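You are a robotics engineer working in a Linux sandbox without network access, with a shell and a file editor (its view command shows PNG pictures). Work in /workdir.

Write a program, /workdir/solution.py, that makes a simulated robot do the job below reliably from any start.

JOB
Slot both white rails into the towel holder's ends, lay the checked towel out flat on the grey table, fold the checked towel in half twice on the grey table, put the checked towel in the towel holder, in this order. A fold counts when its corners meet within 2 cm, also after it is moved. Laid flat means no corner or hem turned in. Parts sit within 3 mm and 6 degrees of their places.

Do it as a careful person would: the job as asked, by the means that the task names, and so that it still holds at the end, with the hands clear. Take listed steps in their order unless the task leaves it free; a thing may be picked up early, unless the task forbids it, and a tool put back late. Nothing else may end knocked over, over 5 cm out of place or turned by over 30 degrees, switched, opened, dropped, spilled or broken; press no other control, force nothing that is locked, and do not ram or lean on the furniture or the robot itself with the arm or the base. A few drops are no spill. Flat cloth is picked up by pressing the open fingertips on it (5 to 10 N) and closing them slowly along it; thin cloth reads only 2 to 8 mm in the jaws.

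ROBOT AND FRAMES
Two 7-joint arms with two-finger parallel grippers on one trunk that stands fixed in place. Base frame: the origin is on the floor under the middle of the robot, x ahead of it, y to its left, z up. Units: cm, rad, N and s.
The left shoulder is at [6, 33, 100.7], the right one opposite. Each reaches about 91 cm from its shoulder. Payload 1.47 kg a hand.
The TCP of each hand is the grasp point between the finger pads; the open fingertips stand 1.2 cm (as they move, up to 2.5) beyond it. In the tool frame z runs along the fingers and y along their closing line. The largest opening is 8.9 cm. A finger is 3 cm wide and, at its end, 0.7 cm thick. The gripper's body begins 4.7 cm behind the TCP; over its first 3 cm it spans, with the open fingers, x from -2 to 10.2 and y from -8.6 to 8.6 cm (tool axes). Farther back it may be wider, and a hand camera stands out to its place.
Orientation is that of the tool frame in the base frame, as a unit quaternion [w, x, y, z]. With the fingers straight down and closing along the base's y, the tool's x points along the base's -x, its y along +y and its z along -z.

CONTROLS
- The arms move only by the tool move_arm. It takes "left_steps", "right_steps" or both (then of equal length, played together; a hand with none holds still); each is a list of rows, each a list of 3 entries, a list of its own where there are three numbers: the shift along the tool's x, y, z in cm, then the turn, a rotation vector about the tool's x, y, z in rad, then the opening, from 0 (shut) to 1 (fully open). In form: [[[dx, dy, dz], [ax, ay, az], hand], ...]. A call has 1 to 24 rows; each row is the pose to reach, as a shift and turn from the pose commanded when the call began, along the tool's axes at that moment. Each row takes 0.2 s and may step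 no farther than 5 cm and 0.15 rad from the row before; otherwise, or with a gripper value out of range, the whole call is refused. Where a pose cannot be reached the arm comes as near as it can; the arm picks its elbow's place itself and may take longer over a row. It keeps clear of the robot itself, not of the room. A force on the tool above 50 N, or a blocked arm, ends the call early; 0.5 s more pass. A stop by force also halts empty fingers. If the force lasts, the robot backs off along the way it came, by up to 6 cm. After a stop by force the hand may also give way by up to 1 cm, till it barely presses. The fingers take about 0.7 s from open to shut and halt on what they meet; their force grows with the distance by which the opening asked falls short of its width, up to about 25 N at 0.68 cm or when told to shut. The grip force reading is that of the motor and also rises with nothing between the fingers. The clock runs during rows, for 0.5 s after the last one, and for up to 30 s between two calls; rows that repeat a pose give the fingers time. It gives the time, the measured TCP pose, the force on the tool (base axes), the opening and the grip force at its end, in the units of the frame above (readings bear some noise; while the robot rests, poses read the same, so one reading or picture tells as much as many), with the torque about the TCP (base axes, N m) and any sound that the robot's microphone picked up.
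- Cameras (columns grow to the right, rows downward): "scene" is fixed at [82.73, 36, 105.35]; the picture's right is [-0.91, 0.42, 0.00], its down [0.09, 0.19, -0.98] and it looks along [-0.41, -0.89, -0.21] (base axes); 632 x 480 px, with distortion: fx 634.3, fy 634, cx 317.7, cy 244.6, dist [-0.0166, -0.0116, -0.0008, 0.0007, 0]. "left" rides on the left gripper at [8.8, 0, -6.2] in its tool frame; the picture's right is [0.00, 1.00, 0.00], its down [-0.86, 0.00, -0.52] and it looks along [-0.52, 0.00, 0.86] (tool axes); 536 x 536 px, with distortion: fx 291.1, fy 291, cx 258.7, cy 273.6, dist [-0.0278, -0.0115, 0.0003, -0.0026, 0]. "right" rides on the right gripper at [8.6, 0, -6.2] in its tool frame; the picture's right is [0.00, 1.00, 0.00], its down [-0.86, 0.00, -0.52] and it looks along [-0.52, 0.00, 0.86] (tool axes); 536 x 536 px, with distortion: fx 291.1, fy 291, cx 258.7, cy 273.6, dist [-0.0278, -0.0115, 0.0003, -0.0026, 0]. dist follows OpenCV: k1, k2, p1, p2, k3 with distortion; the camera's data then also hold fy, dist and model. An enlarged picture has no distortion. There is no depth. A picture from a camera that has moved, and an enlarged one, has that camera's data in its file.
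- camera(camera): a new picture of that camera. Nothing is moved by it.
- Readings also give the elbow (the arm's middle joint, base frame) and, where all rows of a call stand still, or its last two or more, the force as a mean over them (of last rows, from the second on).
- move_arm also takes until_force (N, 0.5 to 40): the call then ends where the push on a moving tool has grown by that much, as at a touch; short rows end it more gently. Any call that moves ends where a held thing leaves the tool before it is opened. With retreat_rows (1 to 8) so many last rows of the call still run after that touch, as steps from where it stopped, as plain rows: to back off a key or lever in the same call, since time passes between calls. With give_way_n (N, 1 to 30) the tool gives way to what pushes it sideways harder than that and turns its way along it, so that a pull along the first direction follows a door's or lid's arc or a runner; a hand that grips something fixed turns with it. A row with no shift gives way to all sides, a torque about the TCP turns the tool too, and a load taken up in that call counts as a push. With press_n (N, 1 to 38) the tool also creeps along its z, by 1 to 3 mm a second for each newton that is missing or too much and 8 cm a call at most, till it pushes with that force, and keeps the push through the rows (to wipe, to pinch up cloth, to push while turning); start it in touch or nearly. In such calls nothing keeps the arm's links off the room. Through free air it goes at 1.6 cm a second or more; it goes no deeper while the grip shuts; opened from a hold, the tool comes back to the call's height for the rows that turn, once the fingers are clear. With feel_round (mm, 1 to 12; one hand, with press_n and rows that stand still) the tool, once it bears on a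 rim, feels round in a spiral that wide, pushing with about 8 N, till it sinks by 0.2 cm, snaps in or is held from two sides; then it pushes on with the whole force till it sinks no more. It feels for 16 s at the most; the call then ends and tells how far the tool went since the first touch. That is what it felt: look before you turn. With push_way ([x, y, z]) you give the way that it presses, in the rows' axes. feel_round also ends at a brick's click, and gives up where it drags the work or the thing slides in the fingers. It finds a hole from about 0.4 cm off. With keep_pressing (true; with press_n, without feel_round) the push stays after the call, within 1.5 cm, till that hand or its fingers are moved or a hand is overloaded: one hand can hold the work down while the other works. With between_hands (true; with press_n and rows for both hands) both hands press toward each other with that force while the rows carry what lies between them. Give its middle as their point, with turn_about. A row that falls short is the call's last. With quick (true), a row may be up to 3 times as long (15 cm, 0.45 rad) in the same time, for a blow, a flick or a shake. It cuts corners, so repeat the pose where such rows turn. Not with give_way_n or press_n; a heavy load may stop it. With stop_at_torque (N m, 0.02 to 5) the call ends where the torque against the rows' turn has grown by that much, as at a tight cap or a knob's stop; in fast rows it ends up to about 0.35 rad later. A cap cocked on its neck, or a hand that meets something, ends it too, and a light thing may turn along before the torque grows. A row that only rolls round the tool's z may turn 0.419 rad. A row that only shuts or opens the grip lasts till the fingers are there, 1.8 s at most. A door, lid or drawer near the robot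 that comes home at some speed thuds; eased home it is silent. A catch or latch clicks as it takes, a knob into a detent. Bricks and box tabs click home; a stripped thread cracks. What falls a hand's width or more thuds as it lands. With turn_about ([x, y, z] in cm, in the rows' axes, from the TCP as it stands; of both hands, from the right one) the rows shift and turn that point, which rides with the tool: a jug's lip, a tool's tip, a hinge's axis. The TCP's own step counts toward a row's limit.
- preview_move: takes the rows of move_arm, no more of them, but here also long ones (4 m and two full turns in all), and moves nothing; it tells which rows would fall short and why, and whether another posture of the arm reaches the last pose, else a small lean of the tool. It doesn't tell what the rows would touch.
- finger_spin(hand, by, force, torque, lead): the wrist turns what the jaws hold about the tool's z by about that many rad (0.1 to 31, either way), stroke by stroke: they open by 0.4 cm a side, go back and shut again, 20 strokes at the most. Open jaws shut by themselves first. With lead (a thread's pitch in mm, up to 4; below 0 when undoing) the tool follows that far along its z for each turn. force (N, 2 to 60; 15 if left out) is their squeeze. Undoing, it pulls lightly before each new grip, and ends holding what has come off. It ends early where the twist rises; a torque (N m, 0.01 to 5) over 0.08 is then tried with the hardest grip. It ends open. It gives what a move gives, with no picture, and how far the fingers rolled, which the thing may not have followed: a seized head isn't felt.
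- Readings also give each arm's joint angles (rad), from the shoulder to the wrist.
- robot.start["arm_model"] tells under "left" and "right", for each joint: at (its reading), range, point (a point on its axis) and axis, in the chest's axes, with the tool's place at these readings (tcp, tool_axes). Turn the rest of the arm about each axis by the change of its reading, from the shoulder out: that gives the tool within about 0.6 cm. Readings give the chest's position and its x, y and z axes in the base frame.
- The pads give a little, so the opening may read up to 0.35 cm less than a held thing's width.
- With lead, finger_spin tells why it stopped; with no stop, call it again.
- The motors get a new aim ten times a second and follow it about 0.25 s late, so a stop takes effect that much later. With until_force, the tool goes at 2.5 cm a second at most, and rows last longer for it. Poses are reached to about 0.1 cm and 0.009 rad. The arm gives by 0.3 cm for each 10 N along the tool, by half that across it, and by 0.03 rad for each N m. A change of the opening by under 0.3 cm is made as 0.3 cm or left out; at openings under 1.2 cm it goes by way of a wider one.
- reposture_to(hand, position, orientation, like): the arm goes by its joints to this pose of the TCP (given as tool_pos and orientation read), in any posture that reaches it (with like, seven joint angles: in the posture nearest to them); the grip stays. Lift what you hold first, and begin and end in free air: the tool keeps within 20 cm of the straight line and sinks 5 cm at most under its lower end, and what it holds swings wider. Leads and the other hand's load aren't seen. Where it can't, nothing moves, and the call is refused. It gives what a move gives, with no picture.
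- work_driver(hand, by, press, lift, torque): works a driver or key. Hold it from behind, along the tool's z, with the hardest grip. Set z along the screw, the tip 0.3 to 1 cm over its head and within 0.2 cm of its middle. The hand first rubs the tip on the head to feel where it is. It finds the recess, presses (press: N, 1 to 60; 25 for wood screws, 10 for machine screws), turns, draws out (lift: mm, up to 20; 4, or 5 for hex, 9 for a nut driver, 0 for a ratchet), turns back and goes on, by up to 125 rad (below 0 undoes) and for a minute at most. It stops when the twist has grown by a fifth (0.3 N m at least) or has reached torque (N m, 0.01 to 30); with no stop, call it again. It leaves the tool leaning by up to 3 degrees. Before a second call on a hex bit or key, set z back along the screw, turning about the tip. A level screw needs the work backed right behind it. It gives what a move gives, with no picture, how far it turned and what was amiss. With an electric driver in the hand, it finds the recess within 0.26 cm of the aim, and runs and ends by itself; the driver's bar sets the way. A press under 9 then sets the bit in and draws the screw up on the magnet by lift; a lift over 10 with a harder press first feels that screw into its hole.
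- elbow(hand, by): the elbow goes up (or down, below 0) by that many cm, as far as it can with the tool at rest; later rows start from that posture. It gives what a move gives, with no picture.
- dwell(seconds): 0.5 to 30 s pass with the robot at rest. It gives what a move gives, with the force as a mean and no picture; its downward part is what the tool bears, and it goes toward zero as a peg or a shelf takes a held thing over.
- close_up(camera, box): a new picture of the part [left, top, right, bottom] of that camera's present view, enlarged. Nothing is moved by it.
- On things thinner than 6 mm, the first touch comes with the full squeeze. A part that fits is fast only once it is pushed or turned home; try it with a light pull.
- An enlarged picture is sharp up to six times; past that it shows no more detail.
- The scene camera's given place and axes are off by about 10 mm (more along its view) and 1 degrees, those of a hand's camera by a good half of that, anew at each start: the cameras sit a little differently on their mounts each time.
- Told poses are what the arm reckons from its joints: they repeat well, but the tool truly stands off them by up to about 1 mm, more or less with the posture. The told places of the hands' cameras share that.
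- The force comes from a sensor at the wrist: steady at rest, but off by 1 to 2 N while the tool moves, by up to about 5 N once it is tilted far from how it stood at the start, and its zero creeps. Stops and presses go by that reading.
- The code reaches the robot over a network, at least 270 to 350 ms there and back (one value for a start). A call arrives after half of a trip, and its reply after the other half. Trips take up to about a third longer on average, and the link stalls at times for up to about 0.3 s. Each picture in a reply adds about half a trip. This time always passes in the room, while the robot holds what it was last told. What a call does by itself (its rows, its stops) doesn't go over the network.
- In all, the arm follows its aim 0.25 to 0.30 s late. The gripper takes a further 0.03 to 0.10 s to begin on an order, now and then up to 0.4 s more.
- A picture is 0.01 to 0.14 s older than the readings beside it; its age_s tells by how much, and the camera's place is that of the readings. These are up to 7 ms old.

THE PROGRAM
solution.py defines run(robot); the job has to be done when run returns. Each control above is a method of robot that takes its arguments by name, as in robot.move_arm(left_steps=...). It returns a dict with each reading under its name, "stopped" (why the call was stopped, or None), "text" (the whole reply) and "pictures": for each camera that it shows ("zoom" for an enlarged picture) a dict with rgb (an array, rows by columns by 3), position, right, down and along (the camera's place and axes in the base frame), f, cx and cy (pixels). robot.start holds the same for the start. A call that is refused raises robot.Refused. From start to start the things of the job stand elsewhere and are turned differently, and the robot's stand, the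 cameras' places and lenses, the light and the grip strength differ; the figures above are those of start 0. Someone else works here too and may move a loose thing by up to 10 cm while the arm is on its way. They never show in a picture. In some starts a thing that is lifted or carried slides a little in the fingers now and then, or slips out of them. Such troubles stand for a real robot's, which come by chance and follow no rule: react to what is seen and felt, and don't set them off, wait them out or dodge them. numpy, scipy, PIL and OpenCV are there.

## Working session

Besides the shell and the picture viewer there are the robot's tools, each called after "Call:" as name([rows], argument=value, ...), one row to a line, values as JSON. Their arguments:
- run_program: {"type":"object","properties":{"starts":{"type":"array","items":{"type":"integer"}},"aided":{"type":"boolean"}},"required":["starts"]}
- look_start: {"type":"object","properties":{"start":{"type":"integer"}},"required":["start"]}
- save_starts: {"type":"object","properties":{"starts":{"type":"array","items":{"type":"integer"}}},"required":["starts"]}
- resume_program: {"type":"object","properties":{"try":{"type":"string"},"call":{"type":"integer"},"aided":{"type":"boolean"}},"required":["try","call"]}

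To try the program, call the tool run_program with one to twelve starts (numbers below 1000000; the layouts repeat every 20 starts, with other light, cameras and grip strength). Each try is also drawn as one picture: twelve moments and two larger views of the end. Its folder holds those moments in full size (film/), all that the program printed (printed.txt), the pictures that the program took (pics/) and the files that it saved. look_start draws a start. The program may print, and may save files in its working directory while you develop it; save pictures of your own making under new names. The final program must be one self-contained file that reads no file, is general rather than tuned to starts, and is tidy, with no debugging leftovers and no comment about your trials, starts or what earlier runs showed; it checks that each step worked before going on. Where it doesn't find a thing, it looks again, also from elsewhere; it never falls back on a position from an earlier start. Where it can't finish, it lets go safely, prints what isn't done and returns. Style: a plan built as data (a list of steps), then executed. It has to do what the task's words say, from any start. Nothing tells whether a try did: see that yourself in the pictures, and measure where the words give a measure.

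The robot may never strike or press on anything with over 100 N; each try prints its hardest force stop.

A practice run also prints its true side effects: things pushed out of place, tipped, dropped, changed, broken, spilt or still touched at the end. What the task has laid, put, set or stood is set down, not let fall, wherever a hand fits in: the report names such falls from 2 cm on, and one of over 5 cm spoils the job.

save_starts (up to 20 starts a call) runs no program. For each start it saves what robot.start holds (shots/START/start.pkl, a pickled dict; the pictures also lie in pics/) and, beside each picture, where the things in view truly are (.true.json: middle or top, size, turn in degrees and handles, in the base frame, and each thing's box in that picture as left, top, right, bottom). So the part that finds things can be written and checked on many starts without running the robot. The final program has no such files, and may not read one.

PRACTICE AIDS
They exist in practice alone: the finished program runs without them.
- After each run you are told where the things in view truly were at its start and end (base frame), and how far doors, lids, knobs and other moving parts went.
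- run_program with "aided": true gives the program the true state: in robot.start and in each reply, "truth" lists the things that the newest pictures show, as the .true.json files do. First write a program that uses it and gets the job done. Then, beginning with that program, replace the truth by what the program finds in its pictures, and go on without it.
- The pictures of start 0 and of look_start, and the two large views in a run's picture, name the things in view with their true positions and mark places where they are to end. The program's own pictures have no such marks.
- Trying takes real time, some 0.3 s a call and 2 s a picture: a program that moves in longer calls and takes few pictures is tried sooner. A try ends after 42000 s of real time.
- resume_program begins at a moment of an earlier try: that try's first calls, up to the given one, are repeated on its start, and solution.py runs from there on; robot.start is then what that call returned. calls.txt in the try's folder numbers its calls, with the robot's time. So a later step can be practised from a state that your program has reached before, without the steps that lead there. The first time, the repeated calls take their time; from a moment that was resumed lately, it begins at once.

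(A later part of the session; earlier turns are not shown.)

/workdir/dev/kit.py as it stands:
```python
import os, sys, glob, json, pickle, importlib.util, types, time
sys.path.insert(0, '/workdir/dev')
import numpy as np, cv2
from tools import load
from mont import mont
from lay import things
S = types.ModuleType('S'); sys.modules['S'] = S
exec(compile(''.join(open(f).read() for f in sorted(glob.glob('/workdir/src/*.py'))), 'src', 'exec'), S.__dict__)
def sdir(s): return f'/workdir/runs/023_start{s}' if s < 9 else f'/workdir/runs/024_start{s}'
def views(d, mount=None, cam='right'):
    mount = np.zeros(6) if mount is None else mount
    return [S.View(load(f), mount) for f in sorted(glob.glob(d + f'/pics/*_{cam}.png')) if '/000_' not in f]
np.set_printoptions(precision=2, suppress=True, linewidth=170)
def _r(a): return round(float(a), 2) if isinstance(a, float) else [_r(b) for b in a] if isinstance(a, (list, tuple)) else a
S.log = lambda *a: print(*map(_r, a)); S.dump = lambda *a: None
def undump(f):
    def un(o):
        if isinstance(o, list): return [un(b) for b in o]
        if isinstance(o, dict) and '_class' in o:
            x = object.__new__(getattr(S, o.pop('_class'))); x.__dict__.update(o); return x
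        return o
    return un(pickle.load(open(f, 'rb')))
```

```bash
cd /workdir; for s in 288 290 297; do grep -A14 "STEP pinch its new middle" runs/084_start$s/log.txt | cut -c1-230 | head -16; done; grep -h -E "^scoop" runs/084*/log.txt runs/083*/log.txt | cut -c1-200 | head -20; grep -n "getcwd\|VARIANT\|variant" dev/h*.py | head; sed -n 1,60p dev/mock.py
```

```text
STEP pinch its new middle 484.2
crease [51.73 11.65] -70.32 skew 0.26
pinch [['right', array([42.16,  8.37, 74.25]), 0.6, 6.6, array([0.01, 0.  ])]]
  moved 504.1 [['right', array([42.34,  8.15, 77.86]), 0.56]]
pinch [['left', array([61.78, 15.06, 74.24]), 0.56, 6.9, array([0.01, 0.  ])]]
   TRUTH [[5.5, -14.5, 0.4], [-4.6, 13.7, 0.3], [-6.0, 15.4, 0.1], [5.2, -14.5, 0.1]] [62.05 15.42] 0.46 79.4 pairs [ 0.4  2.2 30.  32.  32.  29.9]
STEP fold it in half again 518.5
spot [59.    7.26] -12.0 0.18 [5.02, 6.02, 2.06] [77. 75. 49. 54. 52.]
spot [60.    8.26] -4.0 0.99 [5.0, 6.02, 2.92] [76. 79. 49. 55. 53.]
spot [58.   11.26] -12.0 1.79 [4.47, 9.71, 2.06] [75. 76. 47. 55. 52.]
spot [58.    6.26] -20.0 1.91 [4.53, 5.39, 2.5] [78. 71. 50. 52. 51.]
spot [55.    8.26] -16.0 3.3 [5.22, 6.18, 4.47] [74. 70. 46. 51. 48.]
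spot [56.    8.26] -4.0 4.15 [5.0, 6.0, 6.67] [72. 75. 45. 52. 49.]
spot [60.    7.26] 4.0 4.3 [4.24, 3.5, 5.7] [75. 81. 48. 55. 52.]
spot [63.    5.26] 0.0 5.81 [4.24, 2.5, 2.0] [79. 82. 52. 57. 55.]
STEP pinch its new middle 434.6
crease [ 51.   -12.99] -53.76 skew 2.51
pinch [['right', array([ 42.78, -18.99,  74.2 ]), 0.41, 6.9, array([ 0., -0.])]]
  moved 451.9 [['right', array([ 42.84, -18.95,  77.96]), 0.41]]
pinch [['left', array([59.5 , -6.93, 74.15]), 0.41, 7.1, array([ 0.  , -0.01])]]
   TRUTH [[8.8, -12.0, 0.9], [-8.3, 12.2, 0.3], [-9.6, 12.8, 0.3], [9.2, -13.0, 0.1]] [59.62 -6.75] 0.45 79.6 pairs [ 1.4  1.4 29.6 31.9 30.8 30.8]
STEP fold it in half again 467.6
spot [ 56.   -10.25] 0.0 0.74 [9.01, 13.42, 2.69] [77. 71. 54. 44. 49.]
spot [56.   -9.25] -8.0 1.44 [9.49, 11.7, 2.06] [79. 69. 54. 43. 49.]
spot [54.   -7.25] -16.0 2.24 [10.31, 10.51, 2.0] [79. 65. 52. 42. 47.]
spot [53.   -8.25] 4.0 2.77 [7.62, 13.6, 2.06] [73. 70. 50. 42. 46.]
spot [ 56.   -14.25] 0.0 3.4 [12.5, 13.0, 6.5] [79. 71. 56. 43. 50.]
spot [53.   -6.25] -24.0 3.61 [10.77, 9.66, 1.8] [79. 62. 51. 41. 46.]
spot [52.   -8.25] -4.0 4.04 [9.18, 13.04, 2.24] [74. 67. 49. 40. 45.]
spot [ 60.   -11.25] 0.0 4.07 [8.54, 12.82, 2.24] [82. 75. 57. 47. 53.]
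STEP pinch its new middle 461.5
crease [52.75 -3.51] -65.99 skew 8.59
pinch [['right', array([43.38, -7.62, 74.17]), 0.51, 6.9, array([0., 0.])]]
  moved 482.2 [['right', array([43.56, -7.6 , 77.98]), 0.51]]
pinch [['left', array([62.39,  0.51, 74.27]), 0.57, 6.7, array([ 0.01, -0.  ])]]
   TRUTH [[6.1, -13.8, 0.6], [-5.6, 13.4, 0.1], [-6.0, 14.0, 0.1], [5.6, -13.6, 0.4]] [63.23  0.75] 0.44 79.4 pairs [ 0.5  0.6 29.6 29.9 30.2 29.3]
STEP fold it in half again 496.7
spot [56.   -8.01] 0.0 0.22 [7.5, 8.5, 2.5] [77. 72. 52. 45. 49.]
spot [60.   -7.01] 4.0 1.33 [8.0, 8.0, 2.5] [79. 77. 55. 49. 53.]
spot [56.   -6.01] 8.0 3.04 [8.5, 8.0, 1.8] [73. 74. 51. 46. 49.]
spot [ 59.   -11.01] 0.0 3.08 [4.5, 5.5, 5.5] [81. 74. 56. 47. 52.]
spot [52.   -8.01] 0.0 3.5 [7.5, 8.5, 2.5] [73. 68. 49. 41. 45.]
spot [53.   -9.01] -8.0 3.62 [4.5, 7.5, 2.0] [77. 66. 51. 41. 46.]
spot [52.   -7.01] 8.0 5.44 [7.5, 7.0, 2.24] [70. 70. 48. 42. 45.]
spot [ 54.   -11.01] 4.0 5.57 [4.0, 4.0, 6.0] [75. 70. 52. 42. 47.]
scooping [ 44.46 -23.12  74.38] 1.35 [-1.3 -3.7  6.1] [-0.04  0.21]
scoop [ 44.45 -23.06  74.36] 1.25
dev/h11.py:23:    for tag, a in VARIANTS:
dev/h11.py:27:VARIANTS = [('1.1-.75', dict(first=1.1, last=.75)), ('.75', dict(first=.75, last=.75)), ('1.4-.75', dict(first=1.4, last=.75)),
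dev/h12.py:32:    for depth, leans in VARIANTS:
dev/h12.py:35:VARIANTS = [(2.3, [(0, 0), (0.8, 0.3)]), (4.4, [(0, 0)])]
dev/h13.py:25:    for tag, a in VARIANTS:
dev/h13.py:30:VARIANTS = [
dev/h14.py:13:    for k, (lean, quick) in enumerate(VARIANTS):
dev/h14.py:26:VARIANTS = [(1.15, 0), (1.15, 1), (0.7, 0)]
dev/h15.py:15:    for k, (lean, quick) in enumerate(VARIANTS):
dev/h15.py:30:VARIANTS = [(0.2, 0), (0.6, 0)]
"""Kinematics-only dry run of the towel steps: python3 mock.py RUN..."""
from kit import *
from scipy.spatial.transform import Rotation as R
from dataclasses import replace
import math
S.peek=S.truth=lambda *a:None; S.keep=lambda *a:None
V='-v' in sys.argv
if not V: S.log=lambda *a:None
class Robot:
    class Refused(Exception): pass
    def __init__(s):
        s.p={'left':np.array([28.,38,108]),'right':np.array([21.,-66,108])}; s.a={h:S.orientation(math.pi) for h in s.p}; s.w={h:8.89 for h in s.p}; s.t=0; s.span=50; s.notes=[]
        s.start=s.reply()
    def reply(s,stopped=None):
        r=dict(t=s.t,stopped=stopped,text='')
        for h in s.p:
            x,y,z,w=R.from_matrix(s.a[h]).as_quat(); aim=S.Aim.of(s.p[h],s.a[h])
            roll=S.nearest_turn(aim.yaw-S.easy_yaw(h,s.p[h]),0,2*math.pi)*(1 if h=='left' else -1)
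            r.update({h+'_tool_pos':s.p[h].tolist(),h+'_orientation':[w,x,y,z],h+'_gripper_width':max(s.w[h],.5),h+'_wrist_force':[0,0,0],h+'_joint angles':S.PLAIN_POSTURE[h][:6]+[roll]})
        return r
    def move_arm(s,quick=False,**k):
        p0={h:s.p[h].copy() for h in s.p}; a0=dict(s.a); n=max(len(k.get(h+'_steps',[])) for h in s.p); assert n<=24
        for i in range(n):
            for h in s.p:
                if h+'_steps' not in k: continue
                d,r,g=k[h+'_steps'][i]; p=p0[h]+a0[h]@d; a=a0[h]@R.from_rotvec(r).as_matrix(); m=3 if quick else 1
                assert np.linalg.norm(p-s.p[h])<=5*m and R.from_matrix(a.T@s.a[h]).magnitude()<=.15*m,('row',i,h,p-s.p[h],R.from_matrix(a.T@s.a[h]).magnitude())
                s.p[h],s.a[h],s.w[h]=p,a,g*8.89
                if S.stretch(h,p,a)>64.9: s.notes.append(f'{h} stretched {p.round()}')
                tw=abs(S.nearest_turn(S.Aim.of(p,a).yaw-S.easy_yaw(h,p),0,2*math.pi))
                if tw>2.5: s.notes.append(f'{h} twist {tw:.1f}')
            s.t+=.2
            if k.get('until_force')==4 and 'left_steps' in k and np.linalg.norm(s.p['left']-s.p['right'])>s.span: return s.reply('force')
        s.t+=.9
        return s.reply()
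    def dwell(s,seconds): s.t+=seconds; return s.reply()
    def preview_move(s,**k): return {'every row is in reach':1}
    def reposture_to(s,**k): return s.reply()
class Fake:
    def __init__(s,spot,l,w): s.spot=spot; s.c=S.rectangle(spot.centre,spot.angle,l,w); s.centre=spot.centre; s.l=l
    def quadrangle(s): return s.c,0
    def hem_toward(s,way): return s.spot.moved(s.l/2)
    def gap_to(s,p): return 0
def un(o):
    if isinstance(o,list): return [un(b) for b in o]
    if isinstance(o,dict) and '_class' in o:
        x=object.__new__(getattr(S,o['_class'])); x.__dict__.update({k:un(v) for k,v in o.items() if k!='_class'}); return x
    return o
def corner(p,a): return S.Corner(p,np.array([S.heading(a-math.pi/4),S.heading(a+math.pi/4)]),.3)
PLOTS=[]
for run in [a for a in sys.argv[1:] if a[0]!='-']:
    st=pickle.load(open(sorted(glob.glob(f'/workdir/runs/{run}/state_*'))[-1],'rb'))
    if st[2]['table'] is None: continue
    rb=Robot(); arms=S.Arms(rb); eye=S.Eye(arms); work=S.HolderWork(arms,eye); sp=S.Spreader(arms,eye); fo=S.Folder(arms,sp); so=S.Stower(arms,fo,work)
    work.holder=sp.holder=un(st[1]['holder']); sp.table=un(st[2]['table']); sp.lane=lane=next(sp.table.spots(*S.LANE))
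    print(run,'lane',lane.centre,round(math.degrees(lane.angle)),'edge',sp.table.edge)
    def do(name,f):
        t=rb.t; f()
        if rb.notes or V: print('  ',name,round(rb.t-t),sorted(set(rb.notes))[:3]); rb.notes.clear()
    do('corner',lambda:sp.pinch_corner('left',lambda:[corner(lane.at(5,8),-2.5)],''))
```

```bash
cd /workdir; cat src/20_view.py | sed -n 60,150p; python3 dev/hist.py 084 | cut -c1-420
```

```text
        pixels = self.project(points)
        return tone(self.colours(pixels)) - self.table_tone, self.clear(pixels)


class Eye:
    """The right hand's camera."""

    def __init__(self, arms):
        self.arms = arms
        self.mount = np.zeros(6)

    def snap(self):
        picture = self.arms.call("camera", camera="right")["pictures"]["right"]
        return View(picture, self.mount, self.arms.width("right") > 8)

    @staticmethod
    def aim_at(target, distance, yaw):
        """A pose that has the target amid the clear part of the picture, as steeply as the arm can."""
        for slant in np.arange(0.0, 1.0, 0.05):
            lean = -CLEAR_TILT * heading(yaw) + slant * outward("right", target)
            axes = orientation(yaw, lean)
            pos = np.asarray(target) - axes @ (distance * CLEAR_WAY + LENS)
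            if stretch("right", pos, axes) <= WRIST_RANGE:
                break
        return Aim(pos, yaw, FULL_GAP, lean)

    def look(self, target, distance, yaw=PI / 2):
        """A picture of the target, from as near to the chosen pose as the arm comes."""
        leg = {"right": self.aim_at(at_height(target, TABLE_Z), distance, yaw)}
        try:
            self.arms.go(leg, rest=1)
        except OutOfReach:
            self.arms.park(["right"])
            with contextlib.suppress(OutOfReach):
                self.arms.go(leg, rest=1)
        return self.snap()


class Chart:
    """A square grid over the table, for pictures redrawn as if from straight above. Rows run along x."""

    def __init__(self, centre, half, cell):
        self.cell = cell
        self.origin = np.asarray(centre, float)[:2] - half
        self.size = int(2 * half / cell) + 1
        self.points = self.origin + cell * np.moveaxis(np.indices((self.size, self.size)), 0, -1)

    def draw(self, view, z=TABLE_Z):
        return view.tones(at_height(self.points, z))

    def place(self, pixels):
        """Table coordinates of OpenCV points."""
        return self.origin + self.cell * np.asarray(pixels, float)[..., ::-1]

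    def pixel(self, points):
        return ((np.asarray(points, float)[..., :2] - self.origin) / self.cell)[..., ::-1]

    def disc(self, radius):
        size = 2 * max(1, round(radius / self.cell)) + 1
        return cv2.getStructuringElement(cv2.MORPH_ELLIPSE, (size, size))

    def tidy(self, mask, close, clean):
        """The mask with gaps up to one radius closed and specks up to the other removed."""
        mask = cv2.morphologyEx(mask.astype(np.uint8), cv2.MORPH_CLOSE, self.disc(close))
        return cv2.morphologyEx(mask, cv2.MORPH_OPEN, self.disc(clean)) > 0

    def grown(self, mask, radius):
        return cv2.dilate(mask.astype(np.uint8), self.disc(radius)) > 0

    def patches(self, mask, least_area):
        """The connected parts of a mask, largest first."""
        labels, count = ndimage.label(mask)
        areas = np.bincount(labels.ravel(), minlength=count + 1)[1:] * self.cell**2
        return [labels == k + 1 for k in np.argsort(-areas) if areas[k] >= least_area]

    def box_round(self, mask):
        """Centre, direction of the long side, length and width of the least rectangle round a mask."""
        corners = cv2.boxPoints(cv2.minAreaRect(self.points[mask].astype(np.float32))).astype(float)
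        short, long = sorted([corners[1] - corners[0], corners[2] - corners[1]], key=np.linalg.norm)
        return corners.mean(0), angle_of(long), np.linalg.norm(long), np.linalg.norm(short)

    def fill(self, polygon):
        mask = np.zeros((self.size, self.size), np.uint8)
        cv2.fillPoly(mask, [np.int32(np.round(self.pixel(polygon) * 16))], 1, shift=4)
        return mask > 0


084_start280 r R1 !!<stopped in row 1 (right hand): the held thin> r R1 R2 !!<stopped in row 1 (right hand): the held thin> r R1 R2 !!<the rail is not in the jaws> r R1 R2 
   C 228 (0.39) D (0.25) H !!<stopped in row 11 (right hand): the held thi> 
   C 339 (0.0) (0.25) D (0.84) (0.31) H s50 (0.48) s29 LB F 536 (0.25,0.28) flick TURN (0.45,0.59) (0.31,0.28) P1 889 (0.28,0.31) F1 c1 {1.2} P2 950 (0.39) (0.31) (0.59) F2 !!<the lower layer has left the jaws>
084_start281 r R1 R2 
   C 125 (0.53) D (0.59) H s52 !!<no corner lies next to the held one> 
   C 263 (0.73) (1.21) (0.15) D (0.29) H s44 (0.15) (0.0) (0.4) s22 LB F 530 !!<t.'s far hem does not lie open> 
   C 552 (0.24) D (0.53) H s52 (0.24) s29 LB F 698 !!<t.'s far hem does not lie open> 
   C 713 (0.24) D (0.24) H s52 !!<no corner lies next to the held one> 
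   C 845 (0.4) D (0.15) (0.55) H s52 (0.11) (0.24) s23 LB
084_start282 r R1 R2 
   C 122 (0.24) D (0.36) H s50 (0.2) s29 LB F 259 (0.24,0.44) flick TURN (0.24,0.4) (0.32,0.28) P1 592 (0.24,0.24) F1 c1 {2.2} P2 648 (0.6) (0.24) (0.32) (1.28) !!<the jaws do not catch the lower layer> c1 {2.3} P2 732 (1.28) (0.48) F2 !!<stopped in row 3 (right hand): the held thin> 
   C 836 (0.64) D !!<t. does not hang from a corner>
084_start283 r R1 R2 
   C 123 (0.25) D (0.45) H s52 (0.33) s25 LB F 276 (0.35,0.45) P1 377 (0.25,0.25) F1 c1 {0.7} P2 437 (0.55) (0.53) F2 hold c2 {1.5} slide scoop 532 (1.25) !!<the jaws did not catch the layers of the fol> c2 {1.4} !!<t.'s corners do not meet> 
   C 577 (0.75) (0.25) D (0.25) H s47 !!<no corner lies next to the held one> 
   C 745 (0.65) D (0.47) H s38 !!<no corner lies next to the held one> 
   C 883 (0.65) D (0.25) H s41 (0.2) s34 LB
084_start285 r R1 R2 !!<stopped in row 6 (right hand): the held thin> r R1 R2 
   C 165 (0.43) D (0.24) H s51 (0.24) s25 LB F 309 (0.24,0.29) P1 411 (0.32,0.29) F1 c1 {1.0} P2 476 (0.24) !!<the jaws do not catch the lower layer> c1 {0.9} P2 520 (0.32) !!<the jaws do not catch the lower layer> F 551 !!<t.'s far hem does not lie open> 
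   C 564 (0.43) D (0.32) H s50 (0.24) s25 LB F 711 !!<t.'s far hem does not lie open> 
   C 728 (0.0) (0.96) (0.24) D (0.79) (0.29) H s48 (0.24) s22 LB
084_start286 r R1 R2 
   C 129 (0.23) D (0.6) H s52 (0.0) (0.0) (0.23) s29 LB F 313 (0.23,0.23) flick P1 469 (0.32,0.32) F1 c1 {2.7} P2 533 (0.23) !!<the jaws do not catch the lower layer> c1 {2.7} P2 571 (0.23) !!<the jaws do not catch the lower layer> F 603 (0.71,0.6) !!<move_arm was refused: row 14 steps farther t> 
   C 733 (0.48) D !!<t. does not hang from a corner> 
   C 820 (0.23) D (0.64) H s52 (0.44) s26 LB
084_start287 r R1 !!<stopped in row 15 (right hand): the held thi> r R1 R2 !!<stopped in row 15 (right hand): the held thi> r R1 R2 !!<stopped in row 22 (right hand): the arm was > r R1 R2 !!<the rail lay too near the holder's wall> r R1 R2 
   C 373 (0.48) D (0.0) (0.37) H s52 (0.41) s27 LB F 547 (0.22,0.22) P1 687 (0.48,0.22) F1 c1 {0.6} P2 745 (0.37) (0.37) F2 !!<the lower layer has left the jaws> 
   C 817 (0.85) (0.33) D !!<t. does not hang from a corner>
084_start288 r R1 R2 
   C 139 (0.23) D (0.72) (0.23) H s52 (0.44) s28 LB F 319 (0.44,0.56) P1 426 (0.23,0.56) F1 c1 {1.1} P2 484 (0.6) (0.56) F2 !!<the lower layer has left the jaws> 
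   C 563 (0.68) (0.33) D (0.72) (0.64) H s40 !!<no corner lies next to the held one> 
   C 772 (0.29) D (0.52) H s44 (0.68) (0.0) (0.23) s25 LB
084_start290 r R1 R2 
   C 123 (0.53) D (0.19) H s52 (0.29) s30 LB F 266 (0.43,0.6) P1 375 (0.41,0.36) F1 c1 {0.9} P2 434 (0.41) (0.41) F2 !!<the lower layer has left the jaws> 
   C 510 (0.43) D !!<stopped in row 21 (left hand): the held thin> 
   C 565 (0.43) D !!<t. does not hang from a corner> 
   C 654 (0.67) (1.32) (0.91) D !!<t. does not hang from a corner> 
   C 806 (0.43) D (0.43) H s50 (0.67) (0.41) s21 LB
084_start293 r R1 R2 !!<the rail does not go into its slot> r R1 R2 
   C 246 (0.44) D (0.28) H s52 (0.0) (0.56) s25 LB F 429 (0.24,0.48) !!<stopped in row 3 (right hand): the held thin> 
   C 497 (0.0) (0.48) D (0.24) H s50 (0.2) s26 LB F 679 !!<t.'s far hem does not lie open> 
   C 693 (0.24) D (0.68) (0.8) (0.24) H s49 !!<no corner lies next to the held one> 
   C 875 (0.48) D (0.16) (0.24) H s52 (0.6) s30 LB
084_start294 r R1 R2 
   C 124 (0.35) D (0.38) H s52 (0.16) (0.19) s26 LB F 307 (0.26,0.32) flick TURN (0.26,0.45) (0.26,0.38) P1 685 (0.29,0.29) F1 c1 {2.7} P2 747 (0.51) (0.35) (0.45) F2 !!<the lower layer has left the jaws> 
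   C 845 (0.35) D (0.35) H s51 (0.45) s21 !!<the corners in hand do not end one hem>
084_start297 r R1 R2 
   C 132 (0.24) D (0.12) (0.24) H s51 (0.33) s25 LB F 302 (0.21,0.69) P1 402 (0.39,0.48) F1 c1 {0.7} P2 461 (0.51) (0.57) F2 !!<the lower layer has left the jaws> 
   C 540 (0.0) (0.81) (0.57) D (0.36) H s40 !!<no corner lies next to the held one> 
   C 751 (0.21) D !!<t. does not hang from a corner> 
   C 839 (0.6) D !!<t. does not hang from a corner>
```

```bash
cd /workdir; cat dev/mkstate.py; echo ------; cat dev/p1.py; echo ------; cat dev/ed.py; echo -----; cat dev/mont.py; echo ----; grep -n -B1 -A2 "484.2" runs/084_start288/calls.txt | head; sed -n 60,100p dev/mock.py; cat dev/kit.py
```

```text
"""mkstate.py RUN:t ... -> dev/states.py (states of earlier tries, keyed by time, for resume_program)"""
import sys, pickle, zlib, base64, numpy as np
def slim(o):
    if isinstance(o, dict):
        if o.get('_class') == 'Chart': return {k: v for k, v in o.items() if k != 'points'}
        return {k: slim(v) for k, v in o.items()}
    if isinstance(o, list): return [slim(v) for v in o]
    if isinstance(o, np.ndarray) and o.size > 1000: return o.round(1).astype(np.float16)
    return o
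out = {}
for a in sys.argv[1:]:
    run, t = a.split(':')
    out[float(t)] = (run, base64.b64encode(zlib.compress(pickle.dumps(slim(pickle.load(open(f'/workdir/runs/{run}/state_{float(t):06.1f}.pkl', 'rb')))), 9)).decode())
open('/workdir/dev/states.py', 'w').write('STATES = ' + repr(out) + '''
def resume(robot):
    import zlib, base64
    arms = Arms(robot); plan = make_plan(arms)
    run, blob = STATES[min(STATES, key=lambda t: abs(t - robot.start['t']))]
    restore(pickle.loads(zlib.decompress(base64.b64decode(blob))))
    table = _ARMS[3].table
    if table is not None:
        c = table.chart; c.points = c.origin + c.cell * np.moveaxis(np.indices((c.size, c.size)), 0, -1)
        table._to = {k: v.astype(float) for k, v in table._to.items()}
    return (int(run.split('start')[1]), plan, *_ARMS)
def own():
    return np.array([t for t in _ARMS[0].call('camera', camera='scene')['truth'] if t['name'] == 'checked towel'][0]['own_corners'])
''')
------
from kit import *
def rect(view, spot, z, l, w, cell=.05):
    a, b = np.meshgrid(np.arange(-l, l, cell), np.arange(w, -w, -cell))
    pts = spot.centre + a[..., None] * S.heading(spot.angle) + b[..., None] * S.left_of(S.heading(spot.angle))
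    return view.colours(view.project(S.at_height(pts, z))).astype(np.uint8)
if __name__ == '__main__':
    d = '/workdir/runs/081_start250/'
    ims = []
    v, w = undump(d + 'dump_11_cloth.pkl'); c = S.Cloth(v, w, 0); q = c.quadrangle()[0]
    ims.append(rect(v, S.Spot(q.mean(0), S.angle_of(q[0] - q[1])), 74.15, 26, 19, .075))
    for k, z in ((15, 74.6), (17, 74.6), (19, 75.5)):
        v, w = undump(d + f'dump_{k}_cloth.pkl'); p = undump(d + f'dump_{k+1}_packet.pkl')
        ims.append(rect(v, p, z, 14, 10.2, .0404))
    ims = [cv2.resize(i, (694, 506)) for i in ims]
    cv2.imwrite('/workdir/tmp/m.png', np.vstack([np.hstack(ims[:2]), np.hstack(ims[2:])])[..., ::-1])
------
import os
os.chdir('/workdir')
def sub(f,a,b,n=1):
    s=open(f).read(); assert a in s,(f,a); open(f,'w').write(s.replace(a,b) if n==0 else s.replace(a,b,n))
def between(f,a,b,new):
    s=open(f).read(); i=s.index(a); j=s.index(b,i) if b else len(s); open(f,'w').write(s[:i]+new+s[j:])
-----
import sys, cv2, numpy as np, os
def mont(files, out, cols=3, h=536, label=True):
    ims=[]
    for f in files:
        im = cv2.imread(f) if isinstance(f,str) else f
        s=h/im.shape[0]; im=cv2.resize(im,None,fx=s,fy=s,interpolation=cv2.INTER_AREA if s<1 else cv2.INTER_CUBIC)
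        if label and isinstance(f,str): cv2.putText(im,os.path.basename(f)[:-4],(4,16),0,0.5,(0,0,255),1,cv2.LINE_AA)
        ims.append(im)
    W=max(i.shape[1] for i in ims)
    ims=[cv2.copyMakeBorder(i[:h],0,h-min(h,i.shape[0]),0,W-i.shape[1],0) for i in ims]
    cols=min(cols,len(ims))
    while len(ims)%cols: ims.append(ims[0]*0)
    cv2.imwrite(out,np.vstack([np.hstack(ims[r:r+cols]) for r in range(0,len(ims),cols)]))
if __name__=='__main__':
    mont(sys.argv[4:], sys.argv[1], int(sys.argv[2]), int(sys.argv[3]))
----
166-166 482.4 s camera
167:167 484.2 s move_arm
168-168 484.6 s camera
169-169 488.8 s move_arm
    do('corner',lambda:sp.pinch_corner('left',lambda:[corner(lane.at(5,8),-2.5)],''))
    sp.glance=lambda p,h:types.SimpleNamespace(tip_toward=lambda w:corner(p-[0,3],1.2),corners=lambda:[corner(p+[-2,5],3.1)])
    do('diagonal',sp.take_diagonal)
    old=sp.lay_flaps
    def lf(s): old(s); rb.span=26
    sp.lay_flaps=lf
    do('hem',sp.take_hem); do('back',sp.lay_back)
    do('drag',lambda:sp.drag(lane.moved(15),12.5,-8))
    sp.cloth=Fake(lane.moved(sp.farthest(12.5,73)-29),46.5,33.2); do('turn',sp.turn_over); do('relay',sp.relay); do('smooth',lambda:sp.drag(S.Spot(sp.where,lane.angle).moved(22),14,max(4,-lane.locate(sp.where)[0]))); print('   lies at',np.round(lane.locate(sp.where),1),end='')
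    sp.cloth=Fake(S.Spot(sp.where,lane.angle),46.5,33.2); arms.go(S.PARKED); sp.cloth.gap_to=lambda p:1; do('flick',sp.turn_out_corners); arms.go(S.PARKED); print('  near corners',[round(min(math.dist(c,S.SHOULDER[h][:2]) for h in S.HANDS)) for c in sp.cloth.c],end='')
    do('pinch1',fo.pinch_single); do('fold1',lambda:fo.fold(S.FIRST_FOLD)); print('  L1',fo.packet.centre,round(math.degrees(fo.packet.angle))-90,end='')
    sp.cloth=Fake(fo.packet,33.2,23.2); arms.go(S.PARKED)
    do('pinch2',fo.pinch_double); do('fold2',lambda:fo.fold(S.SECOND_FOLD)); print('  L2',fo.packet.centre,round(math.degrees(fo.packet.angle))-90)
    sp.cloth=Fake(fo.packet,23.2,16.6); arms.go(S.PARKED)
    fo.check=lambda o:None; start=fo.packet; do('line',so.line_up); r=so.route; print('   route',round(math.degrees(r.home.angle)),round(r.bend,2),r.gate().centre,'cost',round(so.route_cost(r),1),'room',sp.table.room(S.packet_border(r.gate())).min()); do('scoop',so.scoop); do('tow',so.tow); PLOTS.append((run,work.holder,sp.table,lane,start,r)); arms.holding={'left'}; do('put',sp.put_down); do('park',lambda:S.clear_away(arms))

import maps
ims=[]
for run,holder,table,lane,start,r in PLOTS:
    im=maps.base(int(run.split('start')[1])%20,table,holder)
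    maps.poly(im,S.rectangle(lane.centre,lane.angle,47.5,33.3),(0,160,0)); maps.poly(im,S.packet_border(start),(255,0,255)); maps.poly(im,S.packet_border(r.gate()),(255,0,0))
    cv2.polylines(im,[maps.px([r.gate().at(-7.4)]+[s.centre for s,_,_ in r.tow()])],False,(0,0,255),1); ims.append(im)
while len(ims)%5: ims.append(ims[0]*0)
cv2.imwrite('/workdir/tmp/m.png',np.vstack([np.hstack(ims[i:i+5]) for i in range(0,len(ims),5)]))
import os, sys, glob, json, pickle, importlib.util, types, time
sys.path.insert(0, '/workdir/dev')
import numpy as np, cv2
from tools import load
from mont import mont
from lay import things
S = types.ModuleType('S'); sys.modules['S'] = S
exec(compile(''.join(open(f).read() for f in sorted(glob.glob('/workdir/src/*.py'))), 'src', 'exec'), S.__dict__)
def sdir(s): return f'/workdir/runs/023_start{s}' if s < 9 else f'/workdir/runs/024_start{s}'
def views(d, mount=None, cam='right'):
    mount = np.zeros(6) if mount is None else mount
    return [S.View(load(f), mount) for f in sorted(glob.glob(d + f'/pics/*_{cam}.png')) if '/000_' not in f]
np.set_printoptions(precision=2, suppress=True, linewidth=170)
def _r(a): return round(float(a), 2) if isinstance(a, float) else [_r(b) for b in a] if isinstance(a, (list, tuple)) else a
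S.log = lambda *a: print(*map(_r, a)); S.dump = lambda *a: None
def undump(f):
    def un(o):
        if isinstance(o, list): return [un(b) for b in o]
        if isinstance(o, dict) and '_class' in o:
            x = object.__new__(getattr(S, o.pop('_class'))); x.__dict__.update(o); return x
        return o
    return un(pickle.load(open(f, 'rb')))
```

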